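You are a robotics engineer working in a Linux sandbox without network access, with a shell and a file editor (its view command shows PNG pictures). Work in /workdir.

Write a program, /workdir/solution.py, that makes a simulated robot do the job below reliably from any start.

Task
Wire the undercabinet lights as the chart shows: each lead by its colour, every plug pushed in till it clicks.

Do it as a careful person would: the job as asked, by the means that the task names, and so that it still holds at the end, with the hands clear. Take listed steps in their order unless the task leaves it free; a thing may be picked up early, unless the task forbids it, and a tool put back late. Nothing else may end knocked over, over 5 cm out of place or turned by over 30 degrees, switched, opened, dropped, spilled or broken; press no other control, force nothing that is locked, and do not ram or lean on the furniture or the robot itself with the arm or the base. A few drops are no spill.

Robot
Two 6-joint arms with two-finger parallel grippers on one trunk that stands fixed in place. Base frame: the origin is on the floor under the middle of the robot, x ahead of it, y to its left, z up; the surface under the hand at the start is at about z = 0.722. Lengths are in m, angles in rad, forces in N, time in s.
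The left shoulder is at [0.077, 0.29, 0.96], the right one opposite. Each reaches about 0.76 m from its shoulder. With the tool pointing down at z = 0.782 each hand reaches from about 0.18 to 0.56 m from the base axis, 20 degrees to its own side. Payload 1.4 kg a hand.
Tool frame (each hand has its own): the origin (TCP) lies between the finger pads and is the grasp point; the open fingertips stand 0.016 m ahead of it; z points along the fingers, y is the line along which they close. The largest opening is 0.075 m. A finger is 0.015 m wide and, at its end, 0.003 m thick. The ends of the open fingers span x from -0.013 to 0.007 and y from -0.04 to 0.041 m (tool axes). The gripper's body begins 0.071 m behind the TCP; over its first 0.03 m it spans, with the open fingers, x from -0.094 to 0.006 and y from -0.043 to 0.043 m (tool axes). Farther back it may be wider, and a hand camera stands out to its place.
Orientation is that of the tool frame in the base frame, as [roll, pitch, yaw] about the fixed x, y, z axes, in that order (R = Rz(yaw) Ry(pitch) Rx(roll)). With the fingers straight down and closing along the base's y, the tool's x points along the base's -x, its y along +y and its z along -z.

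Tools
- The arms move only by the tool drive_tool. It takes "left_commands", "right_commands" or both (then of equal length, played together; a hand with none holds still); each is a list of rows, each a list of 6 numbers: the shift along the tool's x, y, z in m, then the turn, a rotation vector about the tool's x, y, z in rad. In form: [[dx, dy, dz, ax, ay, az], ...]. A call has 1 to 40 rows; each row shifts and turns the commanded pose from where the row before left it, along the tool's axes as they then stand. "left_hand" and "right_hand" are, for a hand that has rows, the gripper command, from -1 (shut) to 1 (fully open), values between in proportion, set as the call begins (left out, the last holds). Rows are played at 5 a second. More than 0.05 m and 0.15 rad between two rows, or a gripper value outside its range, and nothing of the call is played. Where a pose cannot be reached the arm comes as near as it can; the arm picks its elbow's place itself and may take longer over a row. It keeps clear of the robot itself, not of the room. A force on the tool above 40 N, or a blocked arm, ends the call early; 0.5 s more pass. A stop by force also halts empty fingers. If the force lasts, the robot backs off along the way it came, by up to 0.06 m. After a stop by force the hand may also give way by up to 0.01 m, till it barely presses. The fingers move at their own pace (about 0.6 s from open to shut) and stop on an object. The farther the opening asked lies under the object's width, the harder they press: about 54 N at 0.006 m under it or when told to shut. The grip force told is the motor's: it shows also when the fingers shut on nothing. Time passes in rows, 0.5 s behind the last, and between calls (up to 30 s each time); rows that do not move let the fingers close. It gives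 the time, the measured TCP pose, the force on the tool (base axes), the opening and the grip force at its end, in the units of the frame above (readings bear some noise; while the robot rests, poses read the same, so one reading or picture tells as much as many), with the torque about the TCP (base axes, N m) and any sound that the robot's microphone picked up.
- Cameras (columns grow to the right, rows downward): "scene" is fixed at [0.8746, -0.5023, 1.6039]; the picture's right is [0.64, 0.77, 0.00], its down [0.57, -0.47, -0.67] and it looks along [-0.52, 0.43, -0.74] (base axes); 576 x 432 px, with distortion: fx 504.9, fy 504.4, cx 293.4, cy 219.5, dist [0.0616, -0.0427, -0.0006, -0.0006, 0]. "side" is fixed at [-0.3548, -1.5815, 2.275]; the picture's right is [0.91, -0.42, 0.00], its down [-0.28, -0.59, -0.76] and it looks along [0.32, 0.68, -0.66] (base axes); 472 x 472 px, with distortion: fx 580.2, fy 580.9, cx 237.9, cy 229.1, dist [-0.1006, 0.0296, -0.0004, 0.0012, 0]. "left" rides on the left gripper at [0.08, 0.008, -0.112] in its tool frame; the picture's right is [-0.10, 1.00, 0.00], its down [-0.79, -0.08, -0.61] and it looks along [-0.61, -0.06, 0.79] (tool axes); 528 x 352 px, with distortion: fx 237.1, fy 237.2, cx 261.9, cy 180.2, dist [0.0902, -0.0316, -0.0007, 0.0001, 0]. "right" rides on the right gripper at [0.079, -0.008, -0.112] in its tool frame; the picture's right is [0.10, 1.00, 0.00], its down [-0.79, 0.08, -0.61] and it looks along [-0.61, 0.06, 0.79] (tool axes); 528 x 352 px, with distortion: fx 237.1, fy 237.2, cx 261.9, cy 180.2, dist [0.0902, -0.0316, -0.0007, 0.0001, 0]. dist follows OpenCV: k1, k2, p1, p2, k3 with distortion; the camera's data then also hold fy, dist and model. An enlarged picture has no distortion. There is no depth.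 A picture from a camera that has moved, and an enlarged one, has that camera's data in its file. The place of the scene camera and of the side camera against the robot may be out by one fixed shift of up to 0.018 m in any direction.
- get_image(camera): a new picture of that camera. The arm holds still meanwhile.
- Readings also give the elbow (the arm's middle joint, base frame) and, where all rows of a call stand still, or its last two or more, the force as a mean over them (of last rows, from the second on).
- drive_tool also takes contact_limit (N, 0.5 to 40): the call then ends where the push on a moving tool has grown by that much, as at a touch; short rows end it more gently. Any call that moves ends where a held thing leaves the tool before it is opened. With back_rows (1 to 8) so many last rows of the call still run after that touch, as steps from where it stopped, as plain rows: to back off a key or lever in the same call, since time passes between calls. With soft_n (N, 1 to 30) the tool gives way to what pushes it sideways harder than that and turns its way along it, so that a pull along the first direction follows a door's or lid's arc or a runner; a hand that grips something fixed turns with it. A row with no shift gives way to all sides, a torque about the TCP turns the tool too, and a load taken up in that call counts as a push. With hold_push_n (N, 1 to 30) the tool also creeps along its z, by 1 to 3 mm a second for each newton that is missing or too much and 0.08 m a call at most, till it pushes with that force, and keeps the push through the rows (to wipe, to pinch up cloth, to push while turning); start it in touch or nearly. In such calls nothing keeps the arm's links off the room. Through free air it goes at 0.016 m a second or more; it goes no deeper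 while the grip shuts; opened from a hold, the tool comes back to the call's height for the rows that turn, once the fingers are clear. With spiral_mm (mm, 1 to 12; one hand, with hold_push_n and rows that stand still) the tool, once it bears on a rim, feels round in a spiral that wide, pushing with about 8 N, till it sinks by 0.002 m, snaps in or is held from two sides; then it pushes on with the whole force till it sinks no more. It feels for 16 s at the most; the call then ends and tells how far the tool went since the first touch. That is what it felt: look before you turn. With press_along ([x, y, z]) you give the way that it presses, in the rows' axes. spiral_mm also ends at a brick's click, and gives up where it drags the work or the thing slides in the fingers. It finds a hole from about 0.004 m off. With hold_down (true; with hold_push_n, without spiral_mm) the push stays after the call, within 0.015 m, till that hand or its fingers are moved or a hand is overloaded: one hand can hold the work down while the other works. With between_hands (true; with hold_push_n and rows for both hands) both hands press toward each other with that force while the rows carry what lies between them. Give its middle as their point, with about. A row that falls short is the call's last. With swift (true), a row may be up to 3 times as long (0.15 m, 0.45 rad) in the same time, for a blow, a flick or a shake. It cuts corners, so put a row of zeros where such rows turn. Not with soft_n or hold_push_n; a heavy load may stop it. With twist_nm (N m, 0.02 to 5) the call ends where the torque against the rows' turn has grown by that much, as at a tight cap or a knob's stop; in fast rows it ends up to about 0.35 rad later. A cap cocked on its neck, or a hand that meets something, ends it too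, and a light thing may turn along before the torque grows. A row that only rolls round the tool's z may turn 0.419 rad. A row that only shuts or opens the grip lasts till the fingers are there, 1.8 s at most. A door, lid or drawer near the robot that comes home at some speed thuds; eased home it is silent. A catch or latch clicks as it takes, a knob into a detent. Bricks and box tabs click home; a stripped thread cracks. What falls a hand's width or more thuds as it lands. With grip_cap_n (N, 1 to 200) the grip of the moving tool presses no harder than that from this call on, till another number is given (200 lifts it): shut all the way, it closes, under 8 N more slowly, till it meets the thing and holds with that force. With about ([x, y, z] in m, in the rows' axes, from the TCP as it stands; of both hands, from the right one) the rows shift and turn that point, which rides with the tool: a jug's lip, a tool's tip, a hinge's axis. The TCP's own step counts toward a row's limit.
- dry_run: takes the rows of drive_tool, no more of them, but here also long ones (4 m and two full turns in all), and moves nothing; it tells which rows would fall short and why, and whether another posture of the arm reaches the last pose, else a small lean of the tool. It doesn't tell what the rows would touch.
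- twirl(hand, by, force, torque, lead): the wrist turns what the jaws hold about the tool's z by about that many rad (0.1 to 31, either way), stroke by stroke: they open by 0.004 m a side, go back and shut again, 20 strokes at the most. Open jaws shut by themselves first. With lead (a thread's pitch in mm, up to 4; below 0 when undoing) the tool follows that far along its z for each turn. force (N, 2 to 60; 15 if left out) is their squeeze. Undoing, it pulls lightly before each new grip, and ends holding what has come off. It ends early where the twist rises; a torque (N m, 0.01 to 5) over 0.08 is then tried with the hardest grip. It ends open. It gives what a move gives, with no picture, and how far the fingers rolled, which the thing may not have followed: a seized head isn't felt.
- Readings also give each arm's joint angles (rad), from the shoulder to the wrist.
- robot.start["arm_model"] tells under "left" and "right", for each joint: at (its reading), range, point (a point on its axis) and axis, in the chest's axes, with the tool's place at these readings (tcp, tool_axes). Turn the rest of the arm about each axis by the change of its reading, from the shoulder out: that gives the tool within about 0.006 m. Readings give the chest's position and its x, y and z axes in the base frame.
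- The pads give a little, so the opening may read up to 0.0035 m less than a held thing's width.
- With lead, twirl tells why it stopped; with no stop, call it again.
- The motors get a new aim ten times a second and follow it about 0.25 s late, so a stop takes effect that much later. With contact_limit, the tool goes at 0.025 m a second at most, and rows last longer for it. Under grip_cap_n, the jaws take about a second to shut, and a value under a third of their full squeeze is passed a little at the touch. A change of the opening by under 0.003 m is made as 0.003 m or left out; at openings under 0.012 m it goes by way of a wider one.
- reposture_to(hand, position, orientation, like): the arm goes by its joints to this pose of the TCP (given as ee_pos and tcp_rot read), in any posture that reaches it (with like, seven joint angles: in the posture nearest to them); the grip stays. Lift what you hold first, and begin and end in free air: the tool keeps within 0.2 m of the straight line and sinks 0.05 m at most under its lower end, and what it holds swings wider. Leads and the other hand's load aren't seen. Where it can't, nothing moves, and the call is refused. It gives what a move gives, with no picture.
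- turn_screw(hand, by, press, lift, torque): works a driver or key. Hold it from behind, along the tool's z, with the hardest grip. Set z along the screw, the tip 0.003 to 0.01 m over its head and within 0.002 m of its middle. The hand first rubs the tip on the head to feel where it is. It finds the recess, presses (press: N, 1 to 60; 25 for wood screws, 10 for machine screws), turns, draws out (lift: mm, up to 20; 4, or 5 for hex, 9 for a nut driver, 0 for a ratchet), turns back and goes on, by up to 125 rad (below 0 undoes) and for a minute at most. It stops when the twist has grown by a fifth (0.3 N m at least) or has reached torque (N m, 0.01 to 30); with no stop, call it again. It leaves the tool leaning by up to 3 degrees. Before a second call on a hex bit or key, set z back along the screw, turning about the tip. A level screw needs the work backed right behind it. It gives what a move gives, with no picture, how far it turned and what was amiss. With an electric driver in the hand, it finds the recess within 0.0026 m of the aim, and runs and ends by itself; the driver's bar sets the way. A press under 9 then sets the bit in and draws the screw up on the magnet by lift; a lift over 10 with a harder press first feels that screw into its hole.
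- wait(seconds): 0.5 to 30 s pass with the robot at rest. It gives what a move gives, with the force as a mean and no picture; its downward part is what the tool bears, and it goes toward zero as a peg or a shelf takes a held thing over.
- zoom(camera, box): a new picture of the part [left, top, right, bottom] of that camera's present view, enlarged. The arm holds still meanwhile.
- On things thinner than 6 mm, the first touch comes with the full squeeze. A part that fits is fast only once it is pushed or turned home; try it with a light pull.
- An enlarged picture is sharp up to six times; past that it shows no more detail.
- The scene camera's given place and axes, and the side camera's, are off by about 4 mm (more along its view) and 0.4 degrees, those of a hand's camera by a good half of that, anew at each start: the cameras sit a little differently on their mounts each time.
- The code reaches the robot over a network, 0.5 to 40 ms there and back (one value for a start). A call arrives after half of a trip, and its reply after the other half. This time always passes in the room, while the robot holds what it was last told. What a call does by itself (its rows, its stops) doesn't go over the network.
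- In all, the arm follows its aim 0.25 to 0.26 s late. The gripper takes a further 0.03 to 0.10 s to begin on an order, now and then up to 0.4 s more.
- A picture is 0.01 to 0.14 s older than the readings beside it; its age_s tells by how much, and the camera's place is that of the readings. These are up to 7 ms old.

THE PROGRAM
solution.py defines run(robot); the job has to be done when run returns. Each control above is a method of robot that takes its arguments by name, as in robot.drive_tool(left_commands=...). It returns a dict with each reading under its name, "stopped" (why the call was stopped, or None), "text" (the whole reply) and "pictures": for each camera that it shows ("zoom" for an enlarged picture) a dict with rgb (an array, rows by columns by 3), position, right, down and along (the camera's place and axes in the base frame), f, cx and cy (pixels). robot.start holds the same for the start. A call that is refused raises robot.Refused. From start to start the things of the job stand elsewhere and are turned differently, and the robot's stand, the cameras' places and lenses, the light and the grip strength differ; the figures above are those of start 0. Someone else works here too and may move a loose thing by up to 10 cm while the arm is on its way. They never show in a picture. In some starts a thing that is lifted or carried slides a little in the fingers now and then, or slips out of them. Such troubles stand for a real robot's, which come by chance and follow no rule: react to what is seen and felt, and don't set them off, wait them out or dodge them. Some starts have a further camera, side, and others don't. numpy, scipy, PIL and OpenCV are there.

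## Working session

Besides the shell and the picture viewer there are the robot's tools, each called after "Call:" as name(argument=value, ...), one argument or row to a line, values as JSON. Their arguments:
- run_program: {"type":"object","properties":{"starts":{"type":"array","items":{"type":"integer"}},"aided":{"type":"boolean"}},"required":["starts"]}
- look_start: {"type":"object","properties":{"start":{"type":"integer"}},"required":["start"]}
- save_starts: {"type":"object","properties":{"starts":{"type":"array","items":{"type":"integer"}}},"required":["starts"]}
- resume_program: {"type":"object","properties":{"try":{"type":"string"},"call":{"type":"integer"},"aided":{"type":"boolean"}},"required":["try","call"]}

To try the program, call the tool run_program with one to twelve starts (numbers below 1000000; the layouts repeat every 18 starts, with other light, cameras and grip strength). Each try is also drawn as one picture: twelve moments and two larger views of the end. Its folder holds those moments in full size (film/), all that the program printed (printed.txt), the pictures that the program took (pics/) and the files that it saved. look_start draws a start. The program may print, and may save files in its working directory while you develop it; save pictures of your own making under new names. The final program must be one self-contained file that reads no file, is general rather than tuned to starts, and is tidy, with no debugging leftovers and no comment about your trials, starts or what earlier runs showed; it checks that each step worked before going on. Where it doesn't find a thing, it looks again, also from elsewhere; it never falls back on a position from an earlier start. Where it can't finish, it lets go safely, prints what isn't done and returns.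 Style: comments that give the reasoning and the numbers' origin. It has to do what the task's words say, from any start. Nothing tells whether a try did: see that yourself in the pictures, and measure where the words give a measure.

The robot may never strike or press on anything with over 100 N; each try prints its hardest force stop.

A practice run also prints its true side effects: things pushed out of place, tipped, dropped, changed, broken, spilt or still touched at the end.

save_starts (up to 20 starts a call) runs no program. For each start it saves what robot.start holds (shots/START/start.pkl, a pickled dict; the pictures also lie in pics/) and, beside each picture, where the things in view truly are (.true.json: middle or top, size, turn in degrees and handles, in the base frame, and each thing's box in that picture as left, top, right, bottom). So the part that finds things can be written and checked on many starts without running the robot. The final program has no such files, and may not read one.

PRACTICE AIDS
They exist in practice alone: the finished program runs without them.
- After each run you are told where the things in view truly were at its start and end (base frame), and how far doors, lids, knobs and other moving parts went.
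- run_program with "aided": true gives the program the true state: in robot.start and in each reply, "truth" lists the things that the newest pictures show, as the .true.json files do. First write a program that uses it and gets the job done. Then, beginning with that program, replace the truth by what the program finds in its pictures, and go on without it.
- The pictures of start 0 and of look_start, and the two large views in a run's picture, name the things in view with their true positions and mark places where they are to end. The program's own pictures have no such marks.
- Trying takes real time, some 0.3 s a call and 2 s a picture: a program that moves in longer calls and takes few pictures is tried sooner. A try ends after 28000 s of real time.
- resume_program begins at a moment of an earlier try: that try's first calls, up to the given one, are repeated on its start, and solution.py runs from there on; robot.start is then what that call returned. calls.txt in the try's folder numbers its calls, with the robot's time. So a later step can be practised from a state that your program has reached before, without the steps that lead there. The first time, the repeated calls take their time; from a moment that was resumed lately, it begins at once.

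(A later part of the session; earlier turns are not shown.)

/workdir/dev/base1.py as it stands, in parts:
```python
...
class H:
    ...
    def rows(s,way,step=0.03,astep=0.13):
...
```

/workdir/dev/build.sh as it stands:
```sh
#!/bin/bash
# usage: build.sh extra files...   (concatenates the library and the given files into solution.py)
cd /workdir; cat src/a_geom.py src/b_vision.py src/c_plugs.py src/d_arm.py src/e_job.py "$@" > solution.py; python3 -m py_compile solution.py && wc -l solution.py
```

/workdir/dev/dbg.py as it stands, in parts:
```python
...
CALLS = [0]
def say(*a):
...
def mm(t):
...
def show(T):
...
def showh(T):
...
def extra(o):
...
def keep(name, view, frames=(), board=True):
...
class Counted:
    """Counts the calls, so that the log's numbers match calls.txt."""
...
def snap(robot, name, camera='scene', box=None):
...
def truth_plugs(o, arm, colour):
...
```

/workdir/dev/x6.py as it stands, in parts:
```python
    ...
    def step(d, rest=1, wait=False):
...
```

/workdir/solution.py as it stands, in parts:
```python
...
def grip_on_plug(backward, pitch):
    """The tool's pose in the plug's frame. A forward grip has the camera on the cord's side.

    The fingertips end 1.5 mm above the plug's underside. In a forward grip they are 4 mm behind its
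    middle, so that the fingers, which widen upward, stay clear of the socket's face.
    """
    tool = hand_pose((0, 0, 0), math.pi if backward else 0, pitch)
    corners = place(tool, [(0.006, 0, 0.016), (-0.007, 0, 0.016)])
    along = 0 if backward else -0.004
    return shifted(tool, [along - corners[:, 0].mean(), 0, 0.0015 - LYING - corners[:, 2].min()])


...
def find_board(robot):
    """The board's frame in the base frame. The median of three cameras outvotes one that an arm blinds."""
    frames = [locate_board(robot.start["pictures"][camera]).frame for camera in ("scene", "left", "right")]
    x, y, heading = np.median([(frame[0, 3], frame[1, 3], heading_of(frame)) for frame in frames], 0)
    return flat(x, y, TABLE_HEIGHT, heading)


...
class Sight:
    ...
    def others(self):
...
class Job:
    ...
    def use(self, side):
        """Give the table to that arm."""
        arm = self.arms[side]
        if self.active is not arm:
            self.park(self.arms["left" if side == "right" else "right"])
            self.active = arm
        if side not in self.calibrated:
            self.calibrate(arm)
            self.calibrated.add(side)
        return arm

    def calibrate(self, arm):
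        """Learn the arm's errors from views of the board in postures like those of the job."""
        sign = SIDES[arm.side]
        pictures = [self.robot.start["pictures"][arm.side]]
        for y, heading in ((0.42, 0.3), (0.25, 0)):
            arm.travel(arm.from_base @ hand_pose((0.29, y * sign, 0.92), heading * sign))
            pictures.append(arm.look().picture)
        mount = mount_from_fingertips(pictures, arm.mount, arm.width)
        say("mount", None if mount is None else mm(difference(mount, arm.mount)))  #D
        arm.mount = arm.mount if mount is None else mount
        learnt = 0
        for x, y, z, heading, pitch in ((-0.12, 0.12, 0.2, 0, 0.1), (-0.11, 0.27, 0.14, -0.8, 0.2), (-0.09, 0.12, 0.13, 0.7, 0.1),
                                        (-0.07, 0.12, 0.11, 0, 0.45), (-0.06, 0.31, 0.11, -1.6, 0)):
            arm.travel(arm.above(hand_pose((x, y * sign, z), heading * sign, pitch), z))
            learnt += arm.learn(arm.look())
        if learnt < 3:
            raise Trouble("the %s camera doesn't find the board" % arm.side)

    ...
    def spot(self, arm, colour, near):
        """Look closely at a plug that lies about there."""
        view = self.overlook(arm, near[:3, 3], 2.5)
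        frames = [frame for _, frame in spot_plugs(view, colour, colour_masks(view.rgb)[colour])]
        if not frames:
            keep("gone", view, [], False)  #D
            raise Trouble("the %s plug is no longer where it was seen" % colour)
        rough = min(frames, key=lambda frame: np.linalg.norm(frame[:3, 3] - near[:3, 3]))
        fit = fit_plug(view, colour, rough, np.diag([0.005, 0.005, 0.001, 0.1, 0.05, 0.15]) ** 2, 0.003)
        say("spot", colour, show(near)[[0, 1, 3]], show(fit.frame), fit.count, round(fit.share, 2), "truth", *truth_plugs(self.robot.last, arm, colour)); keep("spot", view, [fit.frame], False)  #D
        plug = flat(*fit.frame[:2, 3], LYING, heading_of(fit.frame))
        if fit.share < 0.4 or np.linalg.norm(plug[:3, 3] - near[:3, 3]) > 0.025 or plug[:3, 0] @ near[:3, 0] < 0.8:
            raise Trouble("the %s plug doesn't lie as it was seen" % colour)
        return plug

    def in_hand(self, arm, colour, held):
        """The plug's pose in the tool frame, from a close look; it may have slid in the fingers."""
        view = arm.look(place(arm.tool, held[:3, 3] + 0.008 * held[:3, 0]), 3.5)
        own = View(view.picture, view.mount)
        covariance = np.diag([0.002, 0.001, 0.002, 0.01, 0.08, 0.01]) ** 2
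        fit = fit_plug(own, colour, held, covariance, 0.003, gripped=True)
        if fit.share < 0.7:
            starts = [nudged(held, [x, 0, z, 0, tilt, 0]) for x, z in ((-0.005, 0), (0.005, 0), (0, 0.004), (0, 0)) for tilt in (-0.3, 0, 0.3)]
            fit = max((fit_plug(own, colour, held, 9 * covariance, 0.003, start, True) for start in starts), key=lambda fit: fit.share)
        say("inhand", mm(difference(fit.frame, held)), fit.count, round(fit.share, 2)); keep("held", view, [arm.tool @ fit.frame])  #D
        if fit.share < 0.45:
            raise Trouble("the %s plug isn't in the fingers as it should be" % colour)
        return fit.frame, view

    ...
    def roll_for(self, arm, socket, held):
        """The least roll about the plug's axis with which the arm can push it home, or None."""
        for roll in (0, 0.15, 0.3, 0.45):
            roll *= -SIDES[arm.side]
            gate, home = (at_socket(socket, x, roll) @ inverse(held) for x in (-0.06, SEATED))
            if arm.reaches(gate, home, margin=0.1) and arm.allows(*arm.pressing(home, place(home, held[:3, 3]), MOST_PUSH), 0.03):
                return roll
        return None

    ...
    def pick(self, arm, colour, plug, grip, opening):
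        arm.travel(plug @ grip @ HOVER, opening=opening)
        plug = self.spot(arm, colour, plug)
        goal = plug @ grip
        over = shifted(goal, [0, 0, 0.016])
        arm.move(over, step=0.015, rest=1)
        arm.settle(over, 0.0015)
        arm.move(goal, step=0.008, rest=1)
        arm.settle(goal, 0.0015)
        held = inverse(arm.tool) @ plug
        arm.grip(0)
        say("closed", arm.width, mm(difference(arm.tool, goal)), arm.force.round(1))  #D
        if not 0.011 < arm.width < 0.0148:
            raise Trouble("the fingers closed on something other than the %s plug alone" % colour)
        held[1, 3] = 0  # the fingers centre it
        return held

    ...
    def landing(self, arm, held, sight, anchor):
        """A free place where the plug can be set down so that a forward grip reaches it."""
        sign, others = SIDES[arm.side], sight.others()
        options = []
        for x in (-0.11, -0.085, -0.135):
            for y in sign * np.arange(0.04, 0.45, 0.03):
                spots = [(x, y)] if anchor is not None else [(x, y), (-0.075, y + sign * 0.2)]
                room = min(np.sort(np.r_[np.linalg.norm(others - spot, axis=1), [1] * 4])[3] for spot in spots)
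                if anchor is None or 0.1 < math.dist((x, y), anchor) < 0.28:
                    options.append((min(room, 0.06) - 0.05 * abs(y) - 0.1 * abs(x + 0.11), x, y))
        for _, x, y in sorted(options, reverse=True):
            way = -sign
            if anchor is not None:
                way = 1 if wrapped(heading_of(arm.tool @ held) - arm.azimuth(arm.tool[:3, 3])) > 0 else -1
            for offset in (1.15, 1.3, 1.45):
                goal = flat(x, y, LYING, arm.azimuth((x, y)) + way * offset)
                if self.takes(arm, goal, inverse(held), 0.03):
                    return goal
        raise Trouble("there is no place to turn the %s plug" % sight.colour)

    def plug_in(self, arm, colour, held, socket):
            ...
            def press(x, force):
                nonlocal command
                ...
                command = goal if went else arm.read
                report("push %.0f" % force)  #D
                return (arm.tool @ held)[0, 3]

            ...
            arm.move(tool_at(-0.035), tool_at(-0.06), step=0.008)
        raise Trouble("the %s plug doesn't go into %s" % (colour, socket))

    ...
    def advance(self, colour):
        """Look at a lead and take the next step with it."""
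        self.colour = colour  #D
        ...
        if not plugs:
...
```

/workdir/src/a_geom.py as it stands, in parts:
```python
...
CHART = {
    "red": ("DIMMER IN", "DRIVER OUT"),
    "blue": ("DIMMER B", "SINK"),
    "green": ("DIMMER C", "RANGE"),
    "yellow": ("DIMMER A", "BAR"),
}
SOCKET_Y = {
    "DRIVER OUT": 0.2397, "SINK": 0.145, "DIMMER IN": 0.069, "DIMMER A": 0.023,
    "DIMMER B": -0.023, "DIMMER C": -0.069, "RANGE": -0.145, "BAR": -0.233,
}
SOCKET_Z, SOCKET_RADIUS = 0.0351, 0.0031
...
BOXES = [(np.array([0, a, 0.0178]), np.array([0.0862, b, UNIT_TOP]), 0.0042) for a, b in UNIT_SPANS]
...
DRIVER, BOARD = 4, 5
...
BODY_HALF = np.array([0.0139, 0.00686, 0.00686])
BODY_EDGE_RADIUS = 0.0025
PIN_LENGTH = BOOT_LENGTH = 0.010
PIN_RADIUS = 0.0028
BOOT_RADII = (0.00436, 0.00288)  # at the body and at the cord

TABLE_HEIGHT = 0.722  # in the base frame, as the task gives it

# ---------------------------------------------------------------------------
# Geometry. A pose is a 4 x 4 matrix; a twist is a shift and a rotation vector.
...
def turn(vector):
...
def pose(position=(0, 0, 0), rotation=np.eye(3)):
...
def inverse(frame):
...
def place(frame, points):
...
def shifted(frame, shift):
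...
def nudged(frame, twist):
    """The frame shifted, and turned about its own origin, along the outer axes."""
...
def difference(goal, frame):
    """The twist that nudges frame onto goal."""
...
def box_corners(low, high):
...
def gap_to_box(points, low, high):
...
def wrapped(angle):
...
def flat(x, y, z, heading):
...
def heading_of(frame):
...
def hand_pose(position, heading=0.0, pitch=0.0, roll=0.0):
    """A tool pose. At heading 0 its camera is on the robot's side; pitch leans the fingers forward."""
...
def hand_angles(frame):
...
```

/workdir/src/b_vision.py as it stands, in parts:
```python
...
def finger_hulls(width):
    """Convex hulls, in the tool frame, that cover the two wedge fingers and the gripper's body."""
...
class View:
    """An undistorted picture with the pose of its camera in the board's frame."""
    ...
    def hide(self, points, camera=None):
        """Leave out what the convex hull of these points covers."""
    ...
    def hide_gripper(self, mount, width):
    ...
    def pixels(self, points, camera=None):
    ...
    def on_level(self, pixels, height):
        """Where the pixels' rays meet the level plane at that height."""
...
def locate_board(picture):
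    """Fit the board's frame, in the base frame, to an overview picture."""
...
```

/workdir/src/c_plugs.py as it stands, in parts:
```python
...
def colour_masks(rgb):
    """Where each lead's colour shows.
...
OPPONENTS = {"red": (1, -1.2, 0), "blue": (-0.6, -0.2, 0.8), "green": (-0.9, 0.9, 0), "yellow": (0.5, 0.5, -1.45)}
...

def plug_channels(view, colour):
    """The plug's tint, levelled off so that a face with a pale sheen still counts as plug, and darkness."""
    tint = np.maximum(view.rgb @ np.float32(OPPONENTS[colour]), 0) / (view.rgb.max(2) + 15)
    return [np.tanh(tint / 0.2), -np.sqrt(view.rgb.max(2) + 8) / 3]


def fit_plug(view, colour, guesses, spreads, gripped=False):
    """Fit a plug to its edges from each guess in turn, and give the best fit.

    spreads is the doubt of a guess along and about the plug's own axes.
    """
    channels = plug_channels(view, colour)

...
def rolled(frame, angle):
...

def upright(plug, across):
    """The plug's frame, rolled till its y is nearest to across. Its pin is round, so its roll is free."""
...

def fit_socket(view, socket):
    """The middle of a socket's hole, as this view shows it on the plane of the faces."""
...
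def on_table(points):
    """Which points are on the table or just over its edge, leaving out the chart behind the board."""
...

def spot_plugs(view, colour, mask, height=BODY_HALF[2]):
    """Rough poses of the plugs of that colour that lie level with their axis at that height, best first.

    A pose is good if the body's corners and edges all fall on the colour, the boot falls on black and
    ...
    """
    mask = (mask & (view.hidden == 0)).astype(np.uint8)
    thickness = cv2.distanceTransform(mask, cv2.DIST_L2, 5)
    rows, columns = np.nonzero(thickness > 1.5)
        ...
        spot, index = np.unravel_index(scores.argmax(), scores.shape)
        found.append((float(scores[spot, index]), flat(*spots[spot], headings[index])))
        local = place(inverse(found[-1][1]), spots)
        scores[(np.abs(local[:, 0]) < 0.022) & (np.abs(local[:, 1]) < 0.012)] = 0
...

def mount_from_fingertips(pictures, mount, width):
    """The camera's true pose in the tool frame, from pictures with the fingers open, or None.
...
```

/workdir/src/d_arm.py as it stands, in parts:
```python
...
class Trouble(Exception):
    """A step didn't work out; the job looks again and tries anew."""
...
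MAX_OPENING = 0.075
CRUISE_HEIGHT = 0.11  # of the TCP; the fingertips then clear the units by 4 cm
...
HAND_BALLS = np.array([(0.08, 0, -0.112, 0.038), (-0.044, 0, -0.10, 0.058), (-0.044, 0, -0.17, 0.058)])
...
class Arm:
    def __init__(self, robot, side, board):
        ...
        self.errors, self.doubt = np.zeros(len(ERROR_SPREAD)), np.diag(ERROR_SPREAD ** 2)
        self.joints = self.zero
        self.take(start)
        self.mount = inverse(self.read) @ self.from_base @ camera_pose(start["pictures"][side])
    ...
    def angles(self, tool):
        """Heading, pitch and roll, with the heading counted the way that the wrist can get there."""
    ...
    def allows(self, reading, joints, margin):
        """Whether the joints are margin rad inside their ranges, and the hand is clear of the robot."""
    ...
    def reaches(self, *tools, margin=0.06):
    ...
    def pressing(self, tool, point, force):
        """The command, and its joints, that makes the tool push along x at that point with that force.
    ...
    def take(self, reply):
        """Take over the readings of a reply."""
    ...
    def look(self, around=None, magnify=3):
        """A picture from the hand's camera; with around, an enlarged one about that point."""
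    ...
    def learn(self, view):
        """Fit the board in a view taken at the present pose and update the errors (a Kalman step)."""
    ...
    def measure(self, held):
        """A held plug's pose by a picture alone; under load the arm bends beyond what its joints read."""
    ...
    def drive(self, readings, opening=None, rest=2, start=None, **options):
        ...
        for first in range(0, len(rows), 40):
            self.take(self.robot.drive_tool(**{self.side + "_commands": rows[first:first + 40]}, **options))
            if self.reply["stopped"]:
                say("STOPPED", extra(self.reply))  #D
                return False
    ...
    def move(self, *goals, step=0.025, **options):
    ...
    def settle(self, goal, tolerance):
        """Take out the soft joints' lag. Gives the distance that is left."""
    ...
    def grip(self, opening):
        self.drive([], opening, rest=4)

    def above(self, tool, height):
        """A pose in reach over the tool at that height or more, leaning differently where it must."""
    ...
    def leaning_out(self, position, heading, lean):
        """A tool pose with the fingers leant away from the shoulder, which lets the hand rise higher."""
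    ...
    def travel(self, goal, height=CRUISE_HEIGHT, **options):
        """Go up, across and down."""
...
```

```bash
cd /workdir; cp src/e_job.py dev/e_job_v1.py
python3 - <<'EOF'
import re
s=open('src/c_plugs.py').read()
old=s[s.index('def plug_channels'):s.index('def fit_plug(')]
new='''def plug_channels(view, colour):
    """The plug's tint and the boot's darkness.

    The tint begins a little above the background's, and levels off so that a face with a pale sheen still
    counts as plug.
    """
    tint = view.rgb @ np.float32(OPPONENTS[colour]) / (view.rgb.max(2) + 15)
    floor = max(0.0, float(np.median(tint)) + 0.08)
    return [np.tanh(np.maximum(tint - floor, 0) / 0.25), -np.sqrt(view.rgb.max(2) + 8) / 3]


'''
s=s.replace(old,new)
old=s[s.index('def upright('):s.index('def fit_socket(')]
new='''def upright(plug, across=None):
    """The plug's frame, rolled till its y is level, or nearest to across. Its pin is round, so roll is free."""
    if across is None:
        across = np.cross([0, 0, 1], plug[:3, 0])
    return rolled(plug, math.atan2(across @ plug[:3, 2], across @ plug[:3, 1]))


def half_extent(direction):
    """How far the body reaches from its middle in a direction that is given in its own axes."""
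    return np.abs(direction) @ (BODY_HALF - BODY_EDGE_RADIUS) + BODY_EDGE_RADIUS


def fit_lying_plug(view, colour, rough):
    """Fit a plug on the table. Its springy cord may hold it tilted or on an edge, and so a little higher."""

    def resting(frame):
        return pose(view.on_level(view.pixels(frame[:3, 3]), half_extent(frame[2, :3])), frame[:3, :3])

    guesses = [resting(rolled(rough @ pose(rotation=turn([0, tilt, 0])), roll))
               for tilt in (0, 0.25, -0.25) for roll in (0, 0.4, -0.4, 0.78)]
    fit = fit_plug(view, colour, guesses, (0.005, 0.005, 0.0012, 0.2, 0.1, 0.2))
    fit.frame = resting(fit.frame)
    return fit


'''
s=s.replace(old,new)
s=s.replace('''def spot_plugs(view, colour, mask, height=BODY_HALF[2]):
    """Rough poses of the plugs of that colour that lie level with their axis at that height, best first.
''','''def coloured_points(view):
    """For each colour, the points (x, y) of the bare table that it covers in the view, on a 2 mm grid."""
    points = {}
    for colour, mask in colour_masks(view.rgb).items():
        mask = cv2.morphologyEx(np.uint8(mask & (view.hidden == 0)), cv2.MORPH_OPEN, np.ones((2, 2), np.uint8))
        spots = view.on_level(np.argwhere(mask)[:, ::-1], CORD_RADIUS)
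        spots = spots[on_table(spots) & (gap_to_box(spots, *BOXES[BOARD][:2]) > 0)]
        points[colour] = np.unique(np.round(spots[:, :2] / 0.002), axis=0) * 0.002
    return points


def spot_plugs(view, colour):
    """Rough poses of the plugs of that colour that lie on the table, the best first.
''')
s=s.replace('''    mask = (mask & (view.hidden == 0)).astype(np.uint8)
    thickness''','''    height, mask = BODY_HALF[2], np.uint8(colour_masks(view.rgb)[colour] & (view.hidden == 0))
    thickness''')
s=s.replace('''        found.append((float(scores[spot, index]), flat(*spots[spot], headings[index])))
        local = place(inverse(found[-1][1]), spots)''','''        found.append(flat(*spots[spot], headings[index]))
        local = place(inverse(found[-1]), spots)''')
open('src/c_plugs.py','w').write(s)
s=open('src/a_geom.py').read()
s=s.replace('''BOOT_RADII = (0.00436, 0.00288)  # at the body and at the cord
''','''BOOT_RADII = (0.00436, 0.00288)  # at the body and at the cord
CORD_RADIUS = 0.002
''')
s=s.replace('''TABLE_HEIGHT = 0.722  # in the base frame, as the task gives it
''','''TABLE_HEIGHT = 0.722  # in the base frame, as the task gives it
TABLE_FRONT = -0.24
''')
open('src/a_geom.py','w').write(s)
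EOF
cat > src/e_job.py <<'EOF'


# ---------------------------------------------------------------------------
# Grips
# ---------------------------------------------------------------------------

LYING = BODY_HALF[2]  # the height of a plug's axis on the table
TOUCHING, SEATED = -BODY_HALF[0] - PIN_LENGTH, -BODY_HALF[0]  # x of a plug's middle at the face and when home
HOVER = pose((0, 0, -0.045))  # from a grip to the pose from which the hand has its last look
OPENINGS = (0.032, 0.027, 0.022)  # the narrowest leaves 4 mm on either side of a plug
MOST_PUSH = 22  # beyond this the command leads the soft wrist so far that the arm counts as blocked


def at_socket(socket, x, roll=0.0):
    return pose((x, SOCKET_Y[socket], SOCKET_Z), turn([roll, 0, 0]))


def grip_on_plug(backward, pitch):
    """The tool's pose in the plug's frame. A forward grip has the camera on the cord's side.

    The fingertips end 1.5 mm above the plug's underside. In a forward grip they are 5 mm behind its
    middle, so that the fingers, which widen upward, stay clear of the socket's face.
    """
    tool = hand_pose((0, 0, 0), math.pi if backward else 0, pitch)
    corners = place(tool, [(0.006, 0, 0.016), (-0.007, 0, 0.016)])
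    along = 0 if backward else -0.005
    return shifted(tool, [along - corners[:, 0].mean(), 0, 0.0015 - LYING - corners[:, 2].min()])


def clear_of_board(tool, opening, margin=0.001):
    """Whether the fingers keep off the board and its units, and the rest of the hand off the table too."""
    points = []
    for hull in np.array(finger_hulls(opening)[:2]):
        points += [hull[:4] + part * (hull[4:] - hull[:4]) for part in np.linspace(0, 1, 9)]
    points, balls, radii = place(tool, np.vstack(points)), place(tool, HAND_BALLS[:, :3]), HAND_BALLS[:, 3]
    return (balls[:, 2] > radii).all() and all(
        gap_to_box(points, low - margin, high + margin).min() > 0 and (gap_to_box(balls, low, high) > radii).all()
        for low, high, _ in BOXES)


def takes(arm, tool, opening=OPENINGS[-1]):
    return clear_of_board(tool, opening) and arm.reaches(tool, tool @ HOVER)


def opening_for(tool, points):
    """The widest opening at which the fingertips come down inside of these table points and off the board."""
    tips = place(tool, (0, 0, 0.016))
    local = place(inverse(flat(*tips, hand_angles(tool)[0])), np.c_[points, np.zeros(len(points))])
    room = np.abs(local[np.abs(local[:, 0]) < 0.011, 1]).min(initial=1)
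    return next((opening for opening in OPENINGS if opening / 2 + 0.005 < room and clear_of_board(tool, opening)), OPENINGS[-1])


def roll_for(arm, socket, held):
    """The least roll about the plug's axis with which the arm can push it home, or None.

    Rolling the wrist toward the shoulder stretches the reach across the robot's middle.
    """
    for roll in -SIDES[arm.side] * np.array([0, 0.15, 0.3, 0.45]):
        gate, home = (at_socket(socket, x, roll) @ inverse(held) for x in (-0.06, SEATED))
        pressed = arm.pressing(home, place(home, held[:3, 3]), MOST_PUSH)
        # The fingers' hulls are about 2 mm too large at the front.
        if arm.reaches(gate, home, margin=0.1) and arm.allows(*pressed, 0.03) and clear_of_board(home, 0.013, -0.002):
            return roll
    return None


def plugging_grip(arm, plug, socket):
    """A forward grip in which the plug can be both picked up and pushed in with the least roll, or None."""
    options = []
    for pitch in (0.45, 0.55, 0.37, 0.62):
        grip = grip_on_plug(False, pitch)
        roll = roll_for(arm, socket, inverse(grip)) if takes(arm, upright(plug) @ grip) else None
        if roll is not None:
            options.append((abs(roll), len(options), grip))
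            if roll == 0:
                break
    return min(options)[-1] if options else None


def turning_grip(arm, plug):
    """Any grip that reaches the plug, or None. A backward one suits a plug that points at the robot."""
    for backward in (True, False):
        for pitch in (-0.15, 0, -0.3, 0.15, 0.3, -0.45, 0.45, 0.6):
            grip = grip_on_plug(backward, pitch)
            if takes(arm, upright(plug) @ grip):
                return grip
    return None


def cord_at(cord, spot):
    """The cord's frame at its point nearest to spot, with x either way along it. None at a crossing or a speck."""
    nearest = cord[np.linalg.norm(cord - spot, axis=1).argmin()]
    piece = cord[np.linalg.norm(cord - nearest, axis=1) < 0.012]
    if len(piece) < 8:
        return None
    spreads, axes = np.linalg.eigh(np.cov(piece.T))
    return flat(*piece.mean(0), LYING, math.atan2(axes[1, 1], axes[0, 1])) if spreads[1] > 5 * spreads[0] else None


# ---------------------------------------------------------------------------
# Pushing a plug in
# ---------------------------------------------------------------------------


def in_hand(arm, colour, held):
    """The plug's pose in the tool frame, from a close look, and that view. It may have slid in the fingers."""
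    view = arm.look(place(arm.tool, held[:3, 3] + 0.008 * held[:3, 0]), 3.5)
    # A plug that is held by two edges shows its roll in the opening: the body is then up to 3.6 mm wider.
    roll = float(np.interp(arm.width, (0.0135, 0.015, 0.0162, 0.0168), (0, 0.25, 0.5, 0.78)))
    moves = [(0, 0, 0)] + [(x, z, tilt) for x, z in ((0, 0), (-0.005, 0), (0.005, 0), (0, 0.004)) for tilt in (-0.3, 0, 0.3)]
    guesses = [rolled(held @ pose((x, 0, z), turn([0, tilt, 0])), angle) for x, z, tilt in moves for angle in {roll, -roll}]
    fit = fit_plug(View(view.picture, view.mount), colour, guesses, (0.002, 0.001, 0.002, 0.01 + roll / 4, 0.08, 0.01), True)
    say("inhand", mm(difference(fit.frame, held)), fit.count, round(fit.share, 2), arm.width); keep("held", view, [arm.tool @ fit.frame])  #D
    if fit.share < 0.45:
        raise Trouble("the %s plug isn't in the fingers as it should be" % colour)
    return upright(fit.frame, held[:3, 1]), view


class Push:
    """One go at pushing a held plug into a socket. axis is the plug's pose with its middle at x = 0."""

    def __init__(self, arm, held, axis):
        self.arm, self.held, self.axis = arm, held, axis
        self.command, self.force = None, 0

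    def tool_at(self, x):
        return shifted(self.axis, (x, 0, 0)) @ inverse(self.held)

    def report(self, text, plug=None):  #D
        say(text, mm(difference(self.arm.tool @ self.held if plug is None else plug, self.axis)), self.arm.force.round(1), extra(self.arm.reply))  #D

    def drive(self, commands):
        start = self.arm.read if self.command is None else self.command
        if self.arm.drive(commands, start=start, rest=1):
            self.command = commands[-1]
        else:  # a stop sets the command back to where the arm is
            self.command, self.force = None, 0

    def press(self, force, ahead=0.0005):
        """Change the push, with the unloaded aim a little ahead of where the plug has got to."""
        tool = self.tool_at((self.arm.tool @ self.held)[0, 3] + ahead)
        goal = self.arm.pressing(tool, place(tool, self.held[:3, 3]), force)[0]
        start, self.force = self.arm.read if self.command is None else self.command, force
        self.drive([nudged(start, difference(goal, start) / 2), goal])
        self.report("push %.0f" % force)  #D

    def approach(self):
        """Bring the pin to the face in steps that all go forward, so that the joints' play stays taken up."""
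        for x in (-0.036, -0.032, -0.029):
            self.arm.move(self.tool_at(x), rest=1)
        self.arm.learn(self.arm.look())
        self.report("gate2")  #D
        self.arm.move(self.tool_at(-0.026), self.tool_at(TOUCHING + 0.0024), rest=1)
        self.report("touch")  #D

    def find_hole(self):
        """Press lightly; if the pin stays on the face, rub it round about. Tells whether it has sunk in.

        The hole takes the pin from less than 1 mm off. Height is what the camera judges worst and where the
        arm is stiff, so the pin is rubbed up and down while a softer pull draws it to either side.
        """
        for size in (0, 0.002, 0.0035):
            self.press(2 if size == 0 else 6)
            self.press(4)
            if size and self.command is not None:
                phases = np.arange(1, 40) * 2 * math.pi / 39
                self.drive([shifted(self.command, size * np.array([0, 1.5 * math.sin(a), math.sin(5 * a)])) for a in phases])
                self.report("rub")  #D
            self.press(6)
            self.press(8)
            plug = self.arm.measure(self.held)
            self.report("DEPTH %g" % size, plug)  #D
            if plug[0, 3] > TOUCHING + 0.0025:  # it sinks about 4.5 mm before it meets the catch
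                return True
        return False

    def press_home(self):
        """Push ever harder, till a little past the click."""
        last = MOST_PUSH
        while self.force < last:
            self.press(self.force + 2)
            if "snap" in self.arm.sounds:
                last = min(last, self.force + 4)
            if self.command is None:
                break

    def relax(self):
        for force in self.force * np.array([0.6, 0.25, 0]):
            if self.command is not None:
                self.press(force, min(-0.001, SEATED - (self.arm.tool @ self.held)[0, 3]))


# ---------------------------------------------------------------------------
# The job
# ---------------------------------------------------------------------------

SIDES = {"left": 1, "right": -1}
# TCP places (x, y on the arm's side) for looking over the table. From the first two the camera sees the
# strip between the table's front and the board past the fingers; the others fill in and go farther afield.
OUTLOOKS = ((-0.165, 0.14), (-0.13, 0.45), (-0.19, 0.33), (-0.05, 0.4), (-0.165, -0.05), (-0.15, 0.6))


def find_board(robot):
    """The board's frame in the base frame. The median of three cameras outvotes one that an arm blinds."""
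    frames = [locate_board(robot.start["pictures"][camera]).frame for camera in ("scene", "left", "right")]
    x, y, heading = np.median([(frame[0, 3], frame[1, 3], heading_of(frame)) for frame in frames], 0)
    return flat(x, y, TABLE_HEIGHT, heading)


def side_of(colour):
    return "left" if SOCKET_Y[CHART[colour][1]] > 0 else "right"


def nearest_distance(points, spot):
    return np.linalg.norm(np.reshape(points, (-1, 2)) - spot[:2], axis=1).min(initial=1)


class Sight:
    """What a look over the table showed: a lead's loose plugs, and the points under it and under the others."""

    def __init__(self, colour):
        self.colour, self.plugs = colour, []
        self.own = self.others = np.zeros((0, 2))

    def add(self, view):
        points = coloured_points(view)
        self.own = np.vstack([self.own, points.pop(self.colour)])
        self.others = np.vstack([self.others, *points.values()])

    def places(self):
        return [plug[:2, 3] for plug in self.plugs]


class Job:
    def __init__(self, robot):
        self.robot = robot
        board = find_board(robot)
        say("board", show(board))  #D
        self.arms = {side: Arm(robot, side, board) for side in SIDES}
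        self.seated, self.calibrated = set(), set()
        self.arm = None  # the arm at work
        self.held = None  # the pose, in its tool frame, of the plug that it carries

    def open_sockets(self, colour):
        return [socket for socket in CHART[colour] if socket not in self.seated]

    # -- getting ready

    def park(self, arm):
        arm.travel(arm.from_base @ hand_pose((0.29, 0.45 * SIDES[arm.side], 0.93), 0.5 * SIDES[arm.side]))

    def use(self, side):
        """Give the table to that arm."""
        if self.arm is not self.arms[side]:
            self.park(self.arms["left" if side == "right" else "right"])
            self.arm = self.arms[side]
        if side not in self.calibrated:
            self.calibrate()
            self.calibrated.add(side)

    def calibrate(self):
        """Learn the arm's errors from views of the board in postures like those of the job."""
        arm, sign = self.arm, SIDES[self.arm.side]
        pictures = [self.robot.start["pictures"][arm.side]]
        for y, heading in ((0.42, 0.3), (0.25, 0)):
            arm.travel(arm.from_base @ hand_pose((0.29, y * sign, 0.92), heading * sign), opening=MAX_OPENING)
            pictures.append(arm.look().picture)
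        mount = mount_from_fingertips(pictures, arm.mount, arm.width)
        say("mount", None if mount is None else mm(difference(mount, arm.mount)))  #D
        arm.mount = arm.mount if mount is None else mount
        learnt = 0
        for x, y, z, heading, pitch in ((-0.12, 0.12, 0.2, 0, 0.1), (-0.11, 0.27, 0.14, -0.8, 0.2), (-0.09, 0.12, 0.13, 0.7, 0.1),
                                        (-0.07, 0.12, 0.11, 0, 0.45), (-0.06, 0.31, 0.11, -1.6, 0)):
            arm.travel(arm.above(hand_pose((x, y * sign, z), heading * sign, pitch), z))
            learnt += arm.learn(arm.look())
        if learnt < 3:
            raise Trouble("the %s camera doesn't find the board" % arm.side)

    # -- finding plugs

    def close_view(self, around, magnify):
        """An enlarged view without the gripper and the plugs that are already in their sockets."""
        view = self.arm.look(around, magnify)
        view.hide_gripper(view.mount, self.arm.width)
        for socket in self.seated:
            view.hide(place(at_socket(socket, SEATED), box_corners(-BODY_HALF - 0.004, BODY_HALF + 0.004)))
        return view

    def spot(self, colour, near, magnify):
        """A close look at a plug that seems to lie about there. Gives its pose or None, and the view."""
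        view = self.close_view(near[:3, 3], magnify)
        for rough in spot_plugs(view, colour):
            if np.linalg.norm(rough[:3, 3] - near[:3, 3]) < 0.025:
                fit = fit_lying_plug(view, colour, rough)
                say("spot", colour, show(near)[[0, 1, 3]], show(fit.frame), fit.count, round(fit.share, 2)); keep("spot", view, [fit.frame], False)  #D
                if fit.share > 0.5 and fit.count > 50:
                    return fit.frame, view
        say("no plug at", show(near)[[0, 1, 3]]); keep("gone", view, [], False)  #D
        return None, view

    def survey(self, colour):
        """Look over the arm's side of the table, and farther afield till all of the lead's loose plugs are seen."""
        arm, sight, count = self.arm, Sight(colour), len(self.open_sockets(colour))
        for index, (x, y) in enumerate(OUTLOOKS):
            if index >= 2 and len(sight.plugs) >= count:
                break
            y *= SIDES[arm.side]
            arm.travel(arm.above(hand_pose((x, y, 0.28)), 0.28), opening=0)
            arm.learn(arm.look())
            view = self.close_view((x + 0.065, y, 0), 2)
            sight.add(view)
            keep("survey", view, [], False)  #D
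            for rough in spot_plugs(view, colour):
                if len(sight.plugs) < count and nearest_distance(sight.places(), rough[:3, 3]) > 0.014:
                    plug = self.spot(colour, rough, 5)[0]
                    if plug is not None and nearest_distance(sight.places(), plug[:3, 3]) > 0.012:
                        sight.plugs.append(plug)
        sight.plugs.sort(key=lambda plug: SIDES[arm.side] * plug[1, 3])
        say("SURVEY", colour, *[show(p) for p in sight.plugs], "truth", *truth_plugs(self.robot.last, arm, colour))  #D
        return sight

    # -- picking up and putting down

    def close_on(self, tool, opening):
        """Come straight down to that pose and shut the fingers."""
        arm, over = self.arm, shifted(tool, [0, 0, 0.016])
        arm.move(over, step=0.015, rest=2, opening=opening)
        arm.settle(over, 0.0015)
        arm.move(tool, step=0.008, rest=1)
        arm.settle(tool, 0.0015)
        arm.grip(0)
        say("closed", arm.width, mm(difference(arm.tool, tool)), arm.force.round(1), opening)  #D

    def pick(self, colour, seen, grip):
        arm = self.arm
        arm.travel(upright(seen) @ grip @ HOVER, opening=OPENINGS[0])
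        plug, view = self.spot(colour, seen, 2.5)
        if plug is None or plug[:3, 0] @ seen[:3, 0] < 0.85:
            raise Trouble("the %s plug doesn't lie as it was seen" % colour)
        tool = upright(plug) @ grip
        view.hide(place(plug, box_corners(-BODY_HALF - 0.0015, BODY_HALF + 0.0015)))
        self.close_on(tool, opening_for(tool, np.vstack(list(coloured_points(view).values()))))
        # The pads give by about 0.8 mm. A cord between finger and plug would add 3 mm or more.
        if not 0.0115 < arm.width < 2 * half_extent(plug[:3, :3].T @ tool[:3, 1]) + 0.001:
            raise Trouble("the fingers closed on something other than the %s plug alone" % colour)
        self.held = inverse(arm.tool) @ upright(plug)
        self.held[1, 3] = 0  # the fingers centre it

    def lost_end(self, sight):
        """Where the cord runs out of sight, over the table's edge or onto the board, as the pose of a plug."""
        known = sight.places() + [(-0.03, SOCKET_Y[socket]) for socket in CHART[sight.colour] if socket in self.seated]
        ends = []
        for point in sight.own[::3]:
            around = sight.own[np.linalg.norm(sight.own - point, axis=1) < 0.03]
            if len(around) >= 20 and nearest_distance(known, point) > 0.07:
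                ends.append((point, point - around.mean(0)))  # at an end the cord lies all to one side
        if not ends:
            raise Trouble("a %s plug and its cord are out of sight" % sight.colour)
        point, way = max(ends, key=lambda end: np.linalg.norm(end[1]))
        return flat(*point, LYING, math.atan2(way[1], way[0]))

    def pick_by_cord(self, sight, plug):
        """Take the cord as near as may be behind a plug that the fingers can't get at."""
        arm, behind = self.arm, place(plug, (-0.04, 0, 0))
        for spot in sorted(sight.own[::2], key=lambda point: math.dist(point, behind[:2])):
            free = nearest_distance(sight.others, spot) > 0.018 and nearest_distance(sight.places(), spot) > 0.034
            cord = cord_at(sight.own, spot) if free and spot[0] > TABLE_FRONT + 0.015 else None
            if cord is None or math.dist(spot, behind[:2]) > 0.12:
                continue
            if cord[:3, 0] @ (plug[:3, 3] - cord[:3, 3]) < 0:
                cord = cord @ flat(0, 0, 0, math.pi)
            grip = turning_grip(arm, cord)
            if grip is not None:
                break
        else:
            raise Trouble("no grip reaches a %s plug or its cord" % sight.colour)
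        arm.travel(cord @ grip @ HOVER, opening=OPENINGS[0])
        view = self.close_view(cord[:3, 3], 2)
        points = coloured_points(view)[sight.colour]
        keep("cord", view, [cord], False)  #D
        again = cord_at(points, cord[:2, 3]) if nearest_distance(points, cord[:3, 3]) < 0.03 else None
        if again is None:
            raise Trouble("the %s cord doesn't lie as it was seen" % sight.colour)
        # A cord is thin, so the fingertips go right down to the table.
        tool = shifted(cord, again[:3, 3] - cord[:3, 3] - [0, 0, 0.0015]) @ grip
        self.close_on(tool, opening_for(tool, sight.others))
        if not 0.001 < arm.width < 0.006:
            raise Trouble("the fingers didn't close on the %s cord alone" % sight.colour)
        self.held = inverse(arm.tool) @ flat(*plug[:2, 3], LYING, heading_of(plug))

    def set_down(self, goal):
        arm, tool = self.arm, shifted(goal, [0, 0, 0.002]) @ inverse(self.held)
        arm.move(shifted(tool, [0, 0, 0.015]))
        arm.move(tool, step=0.008)
        arm.grip(OPENINGS[1])
        self.held = None
        arm.move(shifted(arm.tool, [0, 0, 0.03]), rest=0)

    # -- turning plugs toward the board

    def landing(self, sight, way, cost):
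        """The cheapest place where the held plug can be set down so that it can then be plugged in.

        The wrist's roll lets a backward grip bring the pin to about 1 rad from straight away from the
        shoulder, and no nearer; way tells to which side.
        """
        arm, socket = self.arm, self.open_sockets(sight.colour)[0]
        spots = [np.array([x, SIDES[arm.side] * y]) for x in (-0.11, -0.085, -0.135) for y in np.arange(0.04, 0.5, 0.03)]
        for spot in sorted(spots, key=lambda spot: cost(spot) + 0.1 * abs(spot[0] + 0.11) + crowding(sight, spot)):
            for offset in (0, 1.0, 1.15, 1.3, 1.45):
                goal = flat(*spot, LYING, arm.azimuth(spot) + way * offset)
                if takes(arm, goal @ inverse(self.held), OPENINGS[1]) and plugging_grip(arm, goal, socket) is not None:
                    say("landing", show(goal), way)  #D
                    return goal
        raise Trouble("there is no place to turn the %s plug" % sight.colour)

    def swing(self, sight, way):
        """Turn a whole lead round: lift it by the held plug till it hangs, and lay it out toward way along y.

        The cord springs back to a U, so one plug can't be turned alone. Hanging, the U turns with the hand;
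        the other plug comes down about 0.2 m from the held one and then points at the board too.
        """
        arm = self.arm
        goal = self.landing(sight, way, lambda spot: 0.05 * abs(spot[1]) + crowding(sight, spot + [0.03, -0.2 * way]))
        tool = goal @ inverse(self.held)
        for x, z in itertools.product((-0.125, -0.1, -0.075), (0.44, 0.42)):  # a lead is 0.47 m long in all
            top = np.array([x, goal[1, 3] - 0.14 * way, z])
            azimuth = arm.azimuth(top)
            first = np.clip(arm.angles(arm.tool)[0], azimuth - 1.8, azimuth + 1.8)
            last = azimuth + wrapped(arm.angles(tool)[0] - azimuth)
            if arm.reaches(arm.leaning_out(top, first, 0.75), arm.leaning_out(top, last, 0.75), margin=0.02):
                break
        else:
            raise Trouble("the %s arm can't lift the %s lead high enough" % (arm.side, sight.colour))
        arm.move(arm.above(arm.tool, 0.07), arm.leaning_out((arm.tool[:3, 3] + top) / 2, first, 0.25),
                 arm.leaning_out(top, first, 0.75), arm.leaning_out(top, last, 0.75), step=0.02, rest=8)
        snap(self.robot, "hang"); say("hang", showh(arm.tool), *truth_plugs(self.robot.last, arm, sight.colour))  #D
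        low = arm.above(tool, 0.1)
        arm.move(arm.leaning_out([*(0.85 * top[:2] + 0.15 * low[:2, 3]), 0.33], last, 0.45), low, step=0.02)
        self.set_down(goal)

    def shift(self, sight, plug):
        """Carry the held plug to a free place within the cord's easy reach of its other end."""
        arm = self.arm
        ends = [(-0.04, SOCKET_Y[socket]) for socket in CHART[sight.colour] if socket in self.seated]
        anchor = (ends + [other[:2, 3] for other in sight.plugs if other is not plug] + [plug[:2, 3]])[0]
        pointing = wrapped(heading_of(plug) - arm.azimuth(plug[:3, 3]))
        way = np.sign(pointing if abs(pointing) < 2.4 else plug[1, 3] - anchor[1]) or 1
        goal = self.landing(sight, way, lambda spot: 0.1 * math.dist(spot, plug[:2, 3]) + max(0, abs(math.dist(spot, anchor) - 0.18) - 0.06))
        arm.travel(arm.above(goal @ inverse(self.held), 0.06), 0.09)
        self.set_down(goal)

    # -- plugging in

    def line_up(self, colour, socket):
        """Stop with the pin 17 mm before the socket, and look at both from there."""
        arm, roll = self.arm, roll_for(self.arm, socket, self.held)
        if roll is not None:
            for x in (-0.062, -0.054, -0.047, -0.041):
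                arm.move(at_socket(socket, x, roll) @ inverse(self.held), rest=1 + (x == -0.041))
            arm.learn(arm.look())
            self.held, view = in_hand(arm, colour, self.held)
            roll = roll_for(arm, socket, self.held)
        if roll is None:
            raise Trouble("the %s arm can't push into %s in this grip" % (arm.side, socket))
        hole = fit_socket(view, socket)
        say("hole", socket, roll, ((hole.frame[:3, 3] - at_socket(socket, 0)[:3, 3]) * 1e3).round(2), hole.share)  #D
        axis = pose(hole.frame[:3, 3], turn([roll, 0, 0])) if hole.share > 0.5 else at_socket(socket, 0, roll)
        # Colour bleeds outward in a picture, so the plug seems about 1 mm nearer, and so higher, than it is.
        return Push(arm, self.held, shifted(axis, (0, 0, 0.0005)))

    def plug_in(self, colour, socket):
        arm = self.arm
        before = at_socket(socket, -0.07, roll_for(arm, socket, self.held) or 0) @ inverse(self.held)
        arm.move(arm.above(arm.tool, 0.08), arm.above(before, 0.08), rest=0)
        for _ in range(3):
            push = self.line_up(colour, socket)
            arm.sounds = ""
            push.approach()
            if push.find_hole():
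                push.press_home()
            push.relax()
            plug = arm.measure(self.held)
            push.report("SEATED %s" % socket if "snap" in arm.sounds else "MISSED %s" % socket, plug)  #D
            if "snap" in arm.sounds or plug[0, 3] > SEATED - 0.001:
                self.seated.add(socket)
                self.let_go()
                return self.make_sure(colour, socket)
            arm.move(push.tool_at(-0.035), push.tool_at(-0.06), step=0.008)
        raise Trouble("the %s plug doesn't go into %s" % (colour, socket))

    def let_go(self):
        self.arm.grip(OPENINGS[1])
        self.held = None
        self.arm.move(self.arm.tool @ HOVER, step=0.015, rest=0)

    def inspect(self, colour, socket):
        """Look down on a socket. Gives its plug's pose, or None; an open hole is noted as still to be done."""
        arm, home = self.arm, at_socket(socket, SEATED)
        arm.travel(arm.above(hand_pose((-0.07, home[1, 3], CRUISE_HEIGHT), 0, 0.1), CRUISE_HEIGHT), opening=0.06)
        arm.learn(arm.look())
        view = arm.look(home[:3, 3], 3.5)
        view.hide_gripper(view.mount, arm.width)
        guesses = [rolled(shifted(home, (-out, 0, 0)), roll) for out in (0, 0.005) for roll in (0, 0.4, -0.4, 0.78)]
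        fit = fit_plug(view, colour, guesses, (0.003, 0.0005, 0.0003, 0.2, 0.03, 0.03))
        say("INSPECT", socket, mm(difference(fit.frame, home)), round(fit.share, 2), "hole", fit_socket(view, socket).share, "truth", *truth_plugs(self.robot.last, arm, colour)); keep("check", view, [fit.frame])  #D
        if fit.share > 0.45:
            return fit.frame
        if fit_socket(view, socket).share > 0.5:
            self.seated.discard(socket)
        return None

    def make_sure(self, colour, socket):
        """See that the plug's body is up against the face, and take it anew and push again if it isn't."""
        arm = self.arm
        for _ in range(2):
            plug = self.inspect(colour, socket)
            if plug is None or plug[0, 3] > SEATED - 0.0012:
                return
            held = inverse(grip_on_plug(False, 0.55))
            push = Push(arm, held, at_socket(socket, 0, roll_for(arm, socket, held) or 0))
            arm.move(push.tool_at(plug[0, 3]) @ HOVER, opening=OPENINGS[1])
            arm.learn(arm.look())
            self.close_on(push.tool_at(plug[0, 3]), OPENINGS[1])
            arm.sounds = ""
            push.press_home()
            push.relax()
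            self.let_go()

    # -- a lead

    def advance(self, colour, by_cord):
        """Look at a lead and take the next step with it."""
        self.use(side_of(colour))
        arm, sockets, sight = self.arm, self.open_sockets(colour), self.survey(colour)
        plugs = sight.plugs
        facing_robot = len(sockets) == 2 and len(plugs) > 0 and np.mean([plug[0, 0] for plug in plugs]) < -0.5
        if not by_cord and not facing_robot:
            for plug, socket in zip(plugs, sockets):
                grip = plugging_grip(arm, plug, socket)
                if grip is not None:
                    self.pick(colour, plug, grip)
                    return self.plug_in(colour, socket)
        # Seen along its pin, a plug has the other to its left or right; the swing lays it out past that one.
        ways = [-SIDES[arm.side]] * len(plugs)
        if len(plugs) == 2:
            ways = [-np.sign(place(inverse(upright(plug)), other[:3, 3])[1]) for plug, other in (plugs, plugs[::-1])]
        for way, plug in sorted(zip(ways, plugs), key=lambda entry: entry[0] * SIDES[arm.side]):
            grip = None if by_cord else turning_grip(arm, plug)
            if grip is not None:
                self.pick(colour, plug, grip)
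                return self.swing(sight, way) if facing_robot else self.shift(sight, plug)
        plug = plugs[0] if plugs else self.lost_end(sight)
        say("BY CORD", show(plug))  #D
        self.pick_by_cord(sight, plug)
        self.shift(sight, plug)

    def recover(self):
        """Put down what is still held, midway between the table's front and the board, and raise the hand."""
        arm = self.arm
        try:
            if self.held is not None and arm.width > 0.001:
                plug = arm.tool @ self.held
                arm.move(shifted(arm.tool, (min(0, -0.05 - plug[0, 3]), 0, 0)), step=0.01, rest=0)
                goal = flat(-0.11, plug[1, 3], LYING, heading_of(plug))
                arm.travel(arm.above(goal @ inverse(self.held), 0.06), 0.07)
                self.set_down(goal)
        except Trouble:
            pass  # then it is let go where it is
        self.held = None
        arm.grip(max(arm.width, OPENINGS[1]))
        arm.drive([shifted(arm.read, (0, 0, np.clip(CRUISE_HEIGHT - arm.tool[2, 3], 0, 0.06)))])

    def attempt(self, step, *arguments):
        """Run a step, and tell whether it went through."""
        try:
            step(*arguments)
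            return True
        except (Trouble, self.robot.Refused) as trouble:
            print("Trying anew:", trouble)
            say("TROUBLE", trouble); snap(self.robot, "trouble")  #D
            if self.arm is not None:
                self.recover()
            return False

    def wire(self, colour):
        """A lead takes three steps if all goes well. After two mishaps in a row it is moved by its cord."""
        mishaps = 0
        for _ in range(9):
            if self.open_sockets(colour):
                mishaps = 0 if self.attempt(self.advance, colour, mishaps % 3 == 2) else mishaps + 1

    def review(self, colour):
        self.use(side_of(colour))
        for socket in CHART[colour]:
            if socket in self.seated:
                self.make_sure(colour, socket)

    def run(self):
        # On each side the lead with the inner sockets goes first, so that the other is laid over its loop.
        order = sorted(CHART, key=lambda colour: (-len(side_of(colour)), abs(SOCKET_Y[CHART[colour][1]])))
        for _ in range(2):
            for colour in order:
                self.wire(colour)
            for colour in order[::-1]:
                self.attempt(self.review, colour)
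            if len(self.seated) == len(SOCKET_Y):
                break
            break  #D
        if self.arm is not None:
            self.attempt(self.park, self.arm)
        missing = ["%s in %s" % (colour, socket) for colour in CHART for socket in self.open_sockets(colour)]
        print("Not done: " + ", ".join(missing) if missing else "All eight plugs are in.")
        say("END", missing, CALLS); snap(self.robot, "end")  #D


def crowding(sight, spot):
    """By how much the other leads come nearer to that spot than the 6 cm that fingers and a springing plug need."""
    return max(0, 0.06 - nearest_distance(sight.others, spot))


def run(robot):
    robot = Counted(robot)  #D
    Job(robot).run()
EOF
python3 - <<'EOF'
s=open('/workdir/src/d_arm.py').read()
s=s.replace('''        self.joints = self.zero
        self.take(start)''','''        self.joints, self.sounds = self.zero, ""
        self.take(start)''')
s=s.replace('''            self.take(self.robot.drive_tool(**{self.side + "_commands": rows[first:first + 40]}, **options))
''','''            self.take(self.robot.drive_tool(**{self.side + "_commands": rows[first:first + 40]}, **options))
            self.sounds += "".join(line for line in self.reply["text"].splitlines() if "heard" in line)
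''')
open('/workdir/src/d_arm.py','w').write(s)
EOF
dev/build.sh dev/dbg.py; grep -n "heard" runs/015_start0/calls.txt | head -3; head -c 600 runs/015_start0/calls.txt
```

```text
1621 solution.py
1 7.0 s drive_tool
2 10.2 s drive_tool
3 10.2 s get_image
4 12.5 s drive_tool
5 12.6 s get_image
6 14.8 s drive_tool
7 14.8 s get_image
8 17.8 s drive_tool
9 17.8 s get_image
10 22.0 s drive_tool
11 22.0 s get_image
12 24.8 s drive_tool
13 24.8 s get_image
14 29.0 s drive_tool
15 29.0 s get_image
16 33.2 s drive_tool
17 33.2 s get_image
18 36.5 s drive_tool
19 36.5 s get_image
20 39.7 s drive_tool
21 39.7 s zoom
22 41.1 s drive_tool
23 42.2 s drive_tool
24 43.8 s drive_tool
25 52.4 s drive_tool
26 55.9 s drive_tool
27 55.9 s get_image
28 60.7 s drive_tool
29 62.3 s drive_tool
30 63.6 s drive_t
```

```bash
cd /workdir; python3 - <<'EOF'
s=open('src/e_job.py').read()
s=s.replace("key=lambda colour: (-len(side_of(colour)), abs(","key=lambda colour: (side_of(colour), abs(")
s=s.replace('''        try:
            if self.held is not None and arm.width > 0.001:
''','''        try:
            if self.held is not None and arm.grip(0) > 0.001:
''')
open('src/e_job.py','w').write(s)
s=open('src/d_arm.py').read()
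s=s.replace('''        self.drive([], opening, rest=4)
''','''        """Set the fingers, and tell where they have stopped."""
        self.drive([], opening, rest=4)
        return self.width
''')
open('src/d_arm.py','w').write(s)
EOF
dev/build.sh dev/dbg.py; python3 -m pyflakes solution.py 2>/dev/null | head
```

```text
1623 solution.py
```

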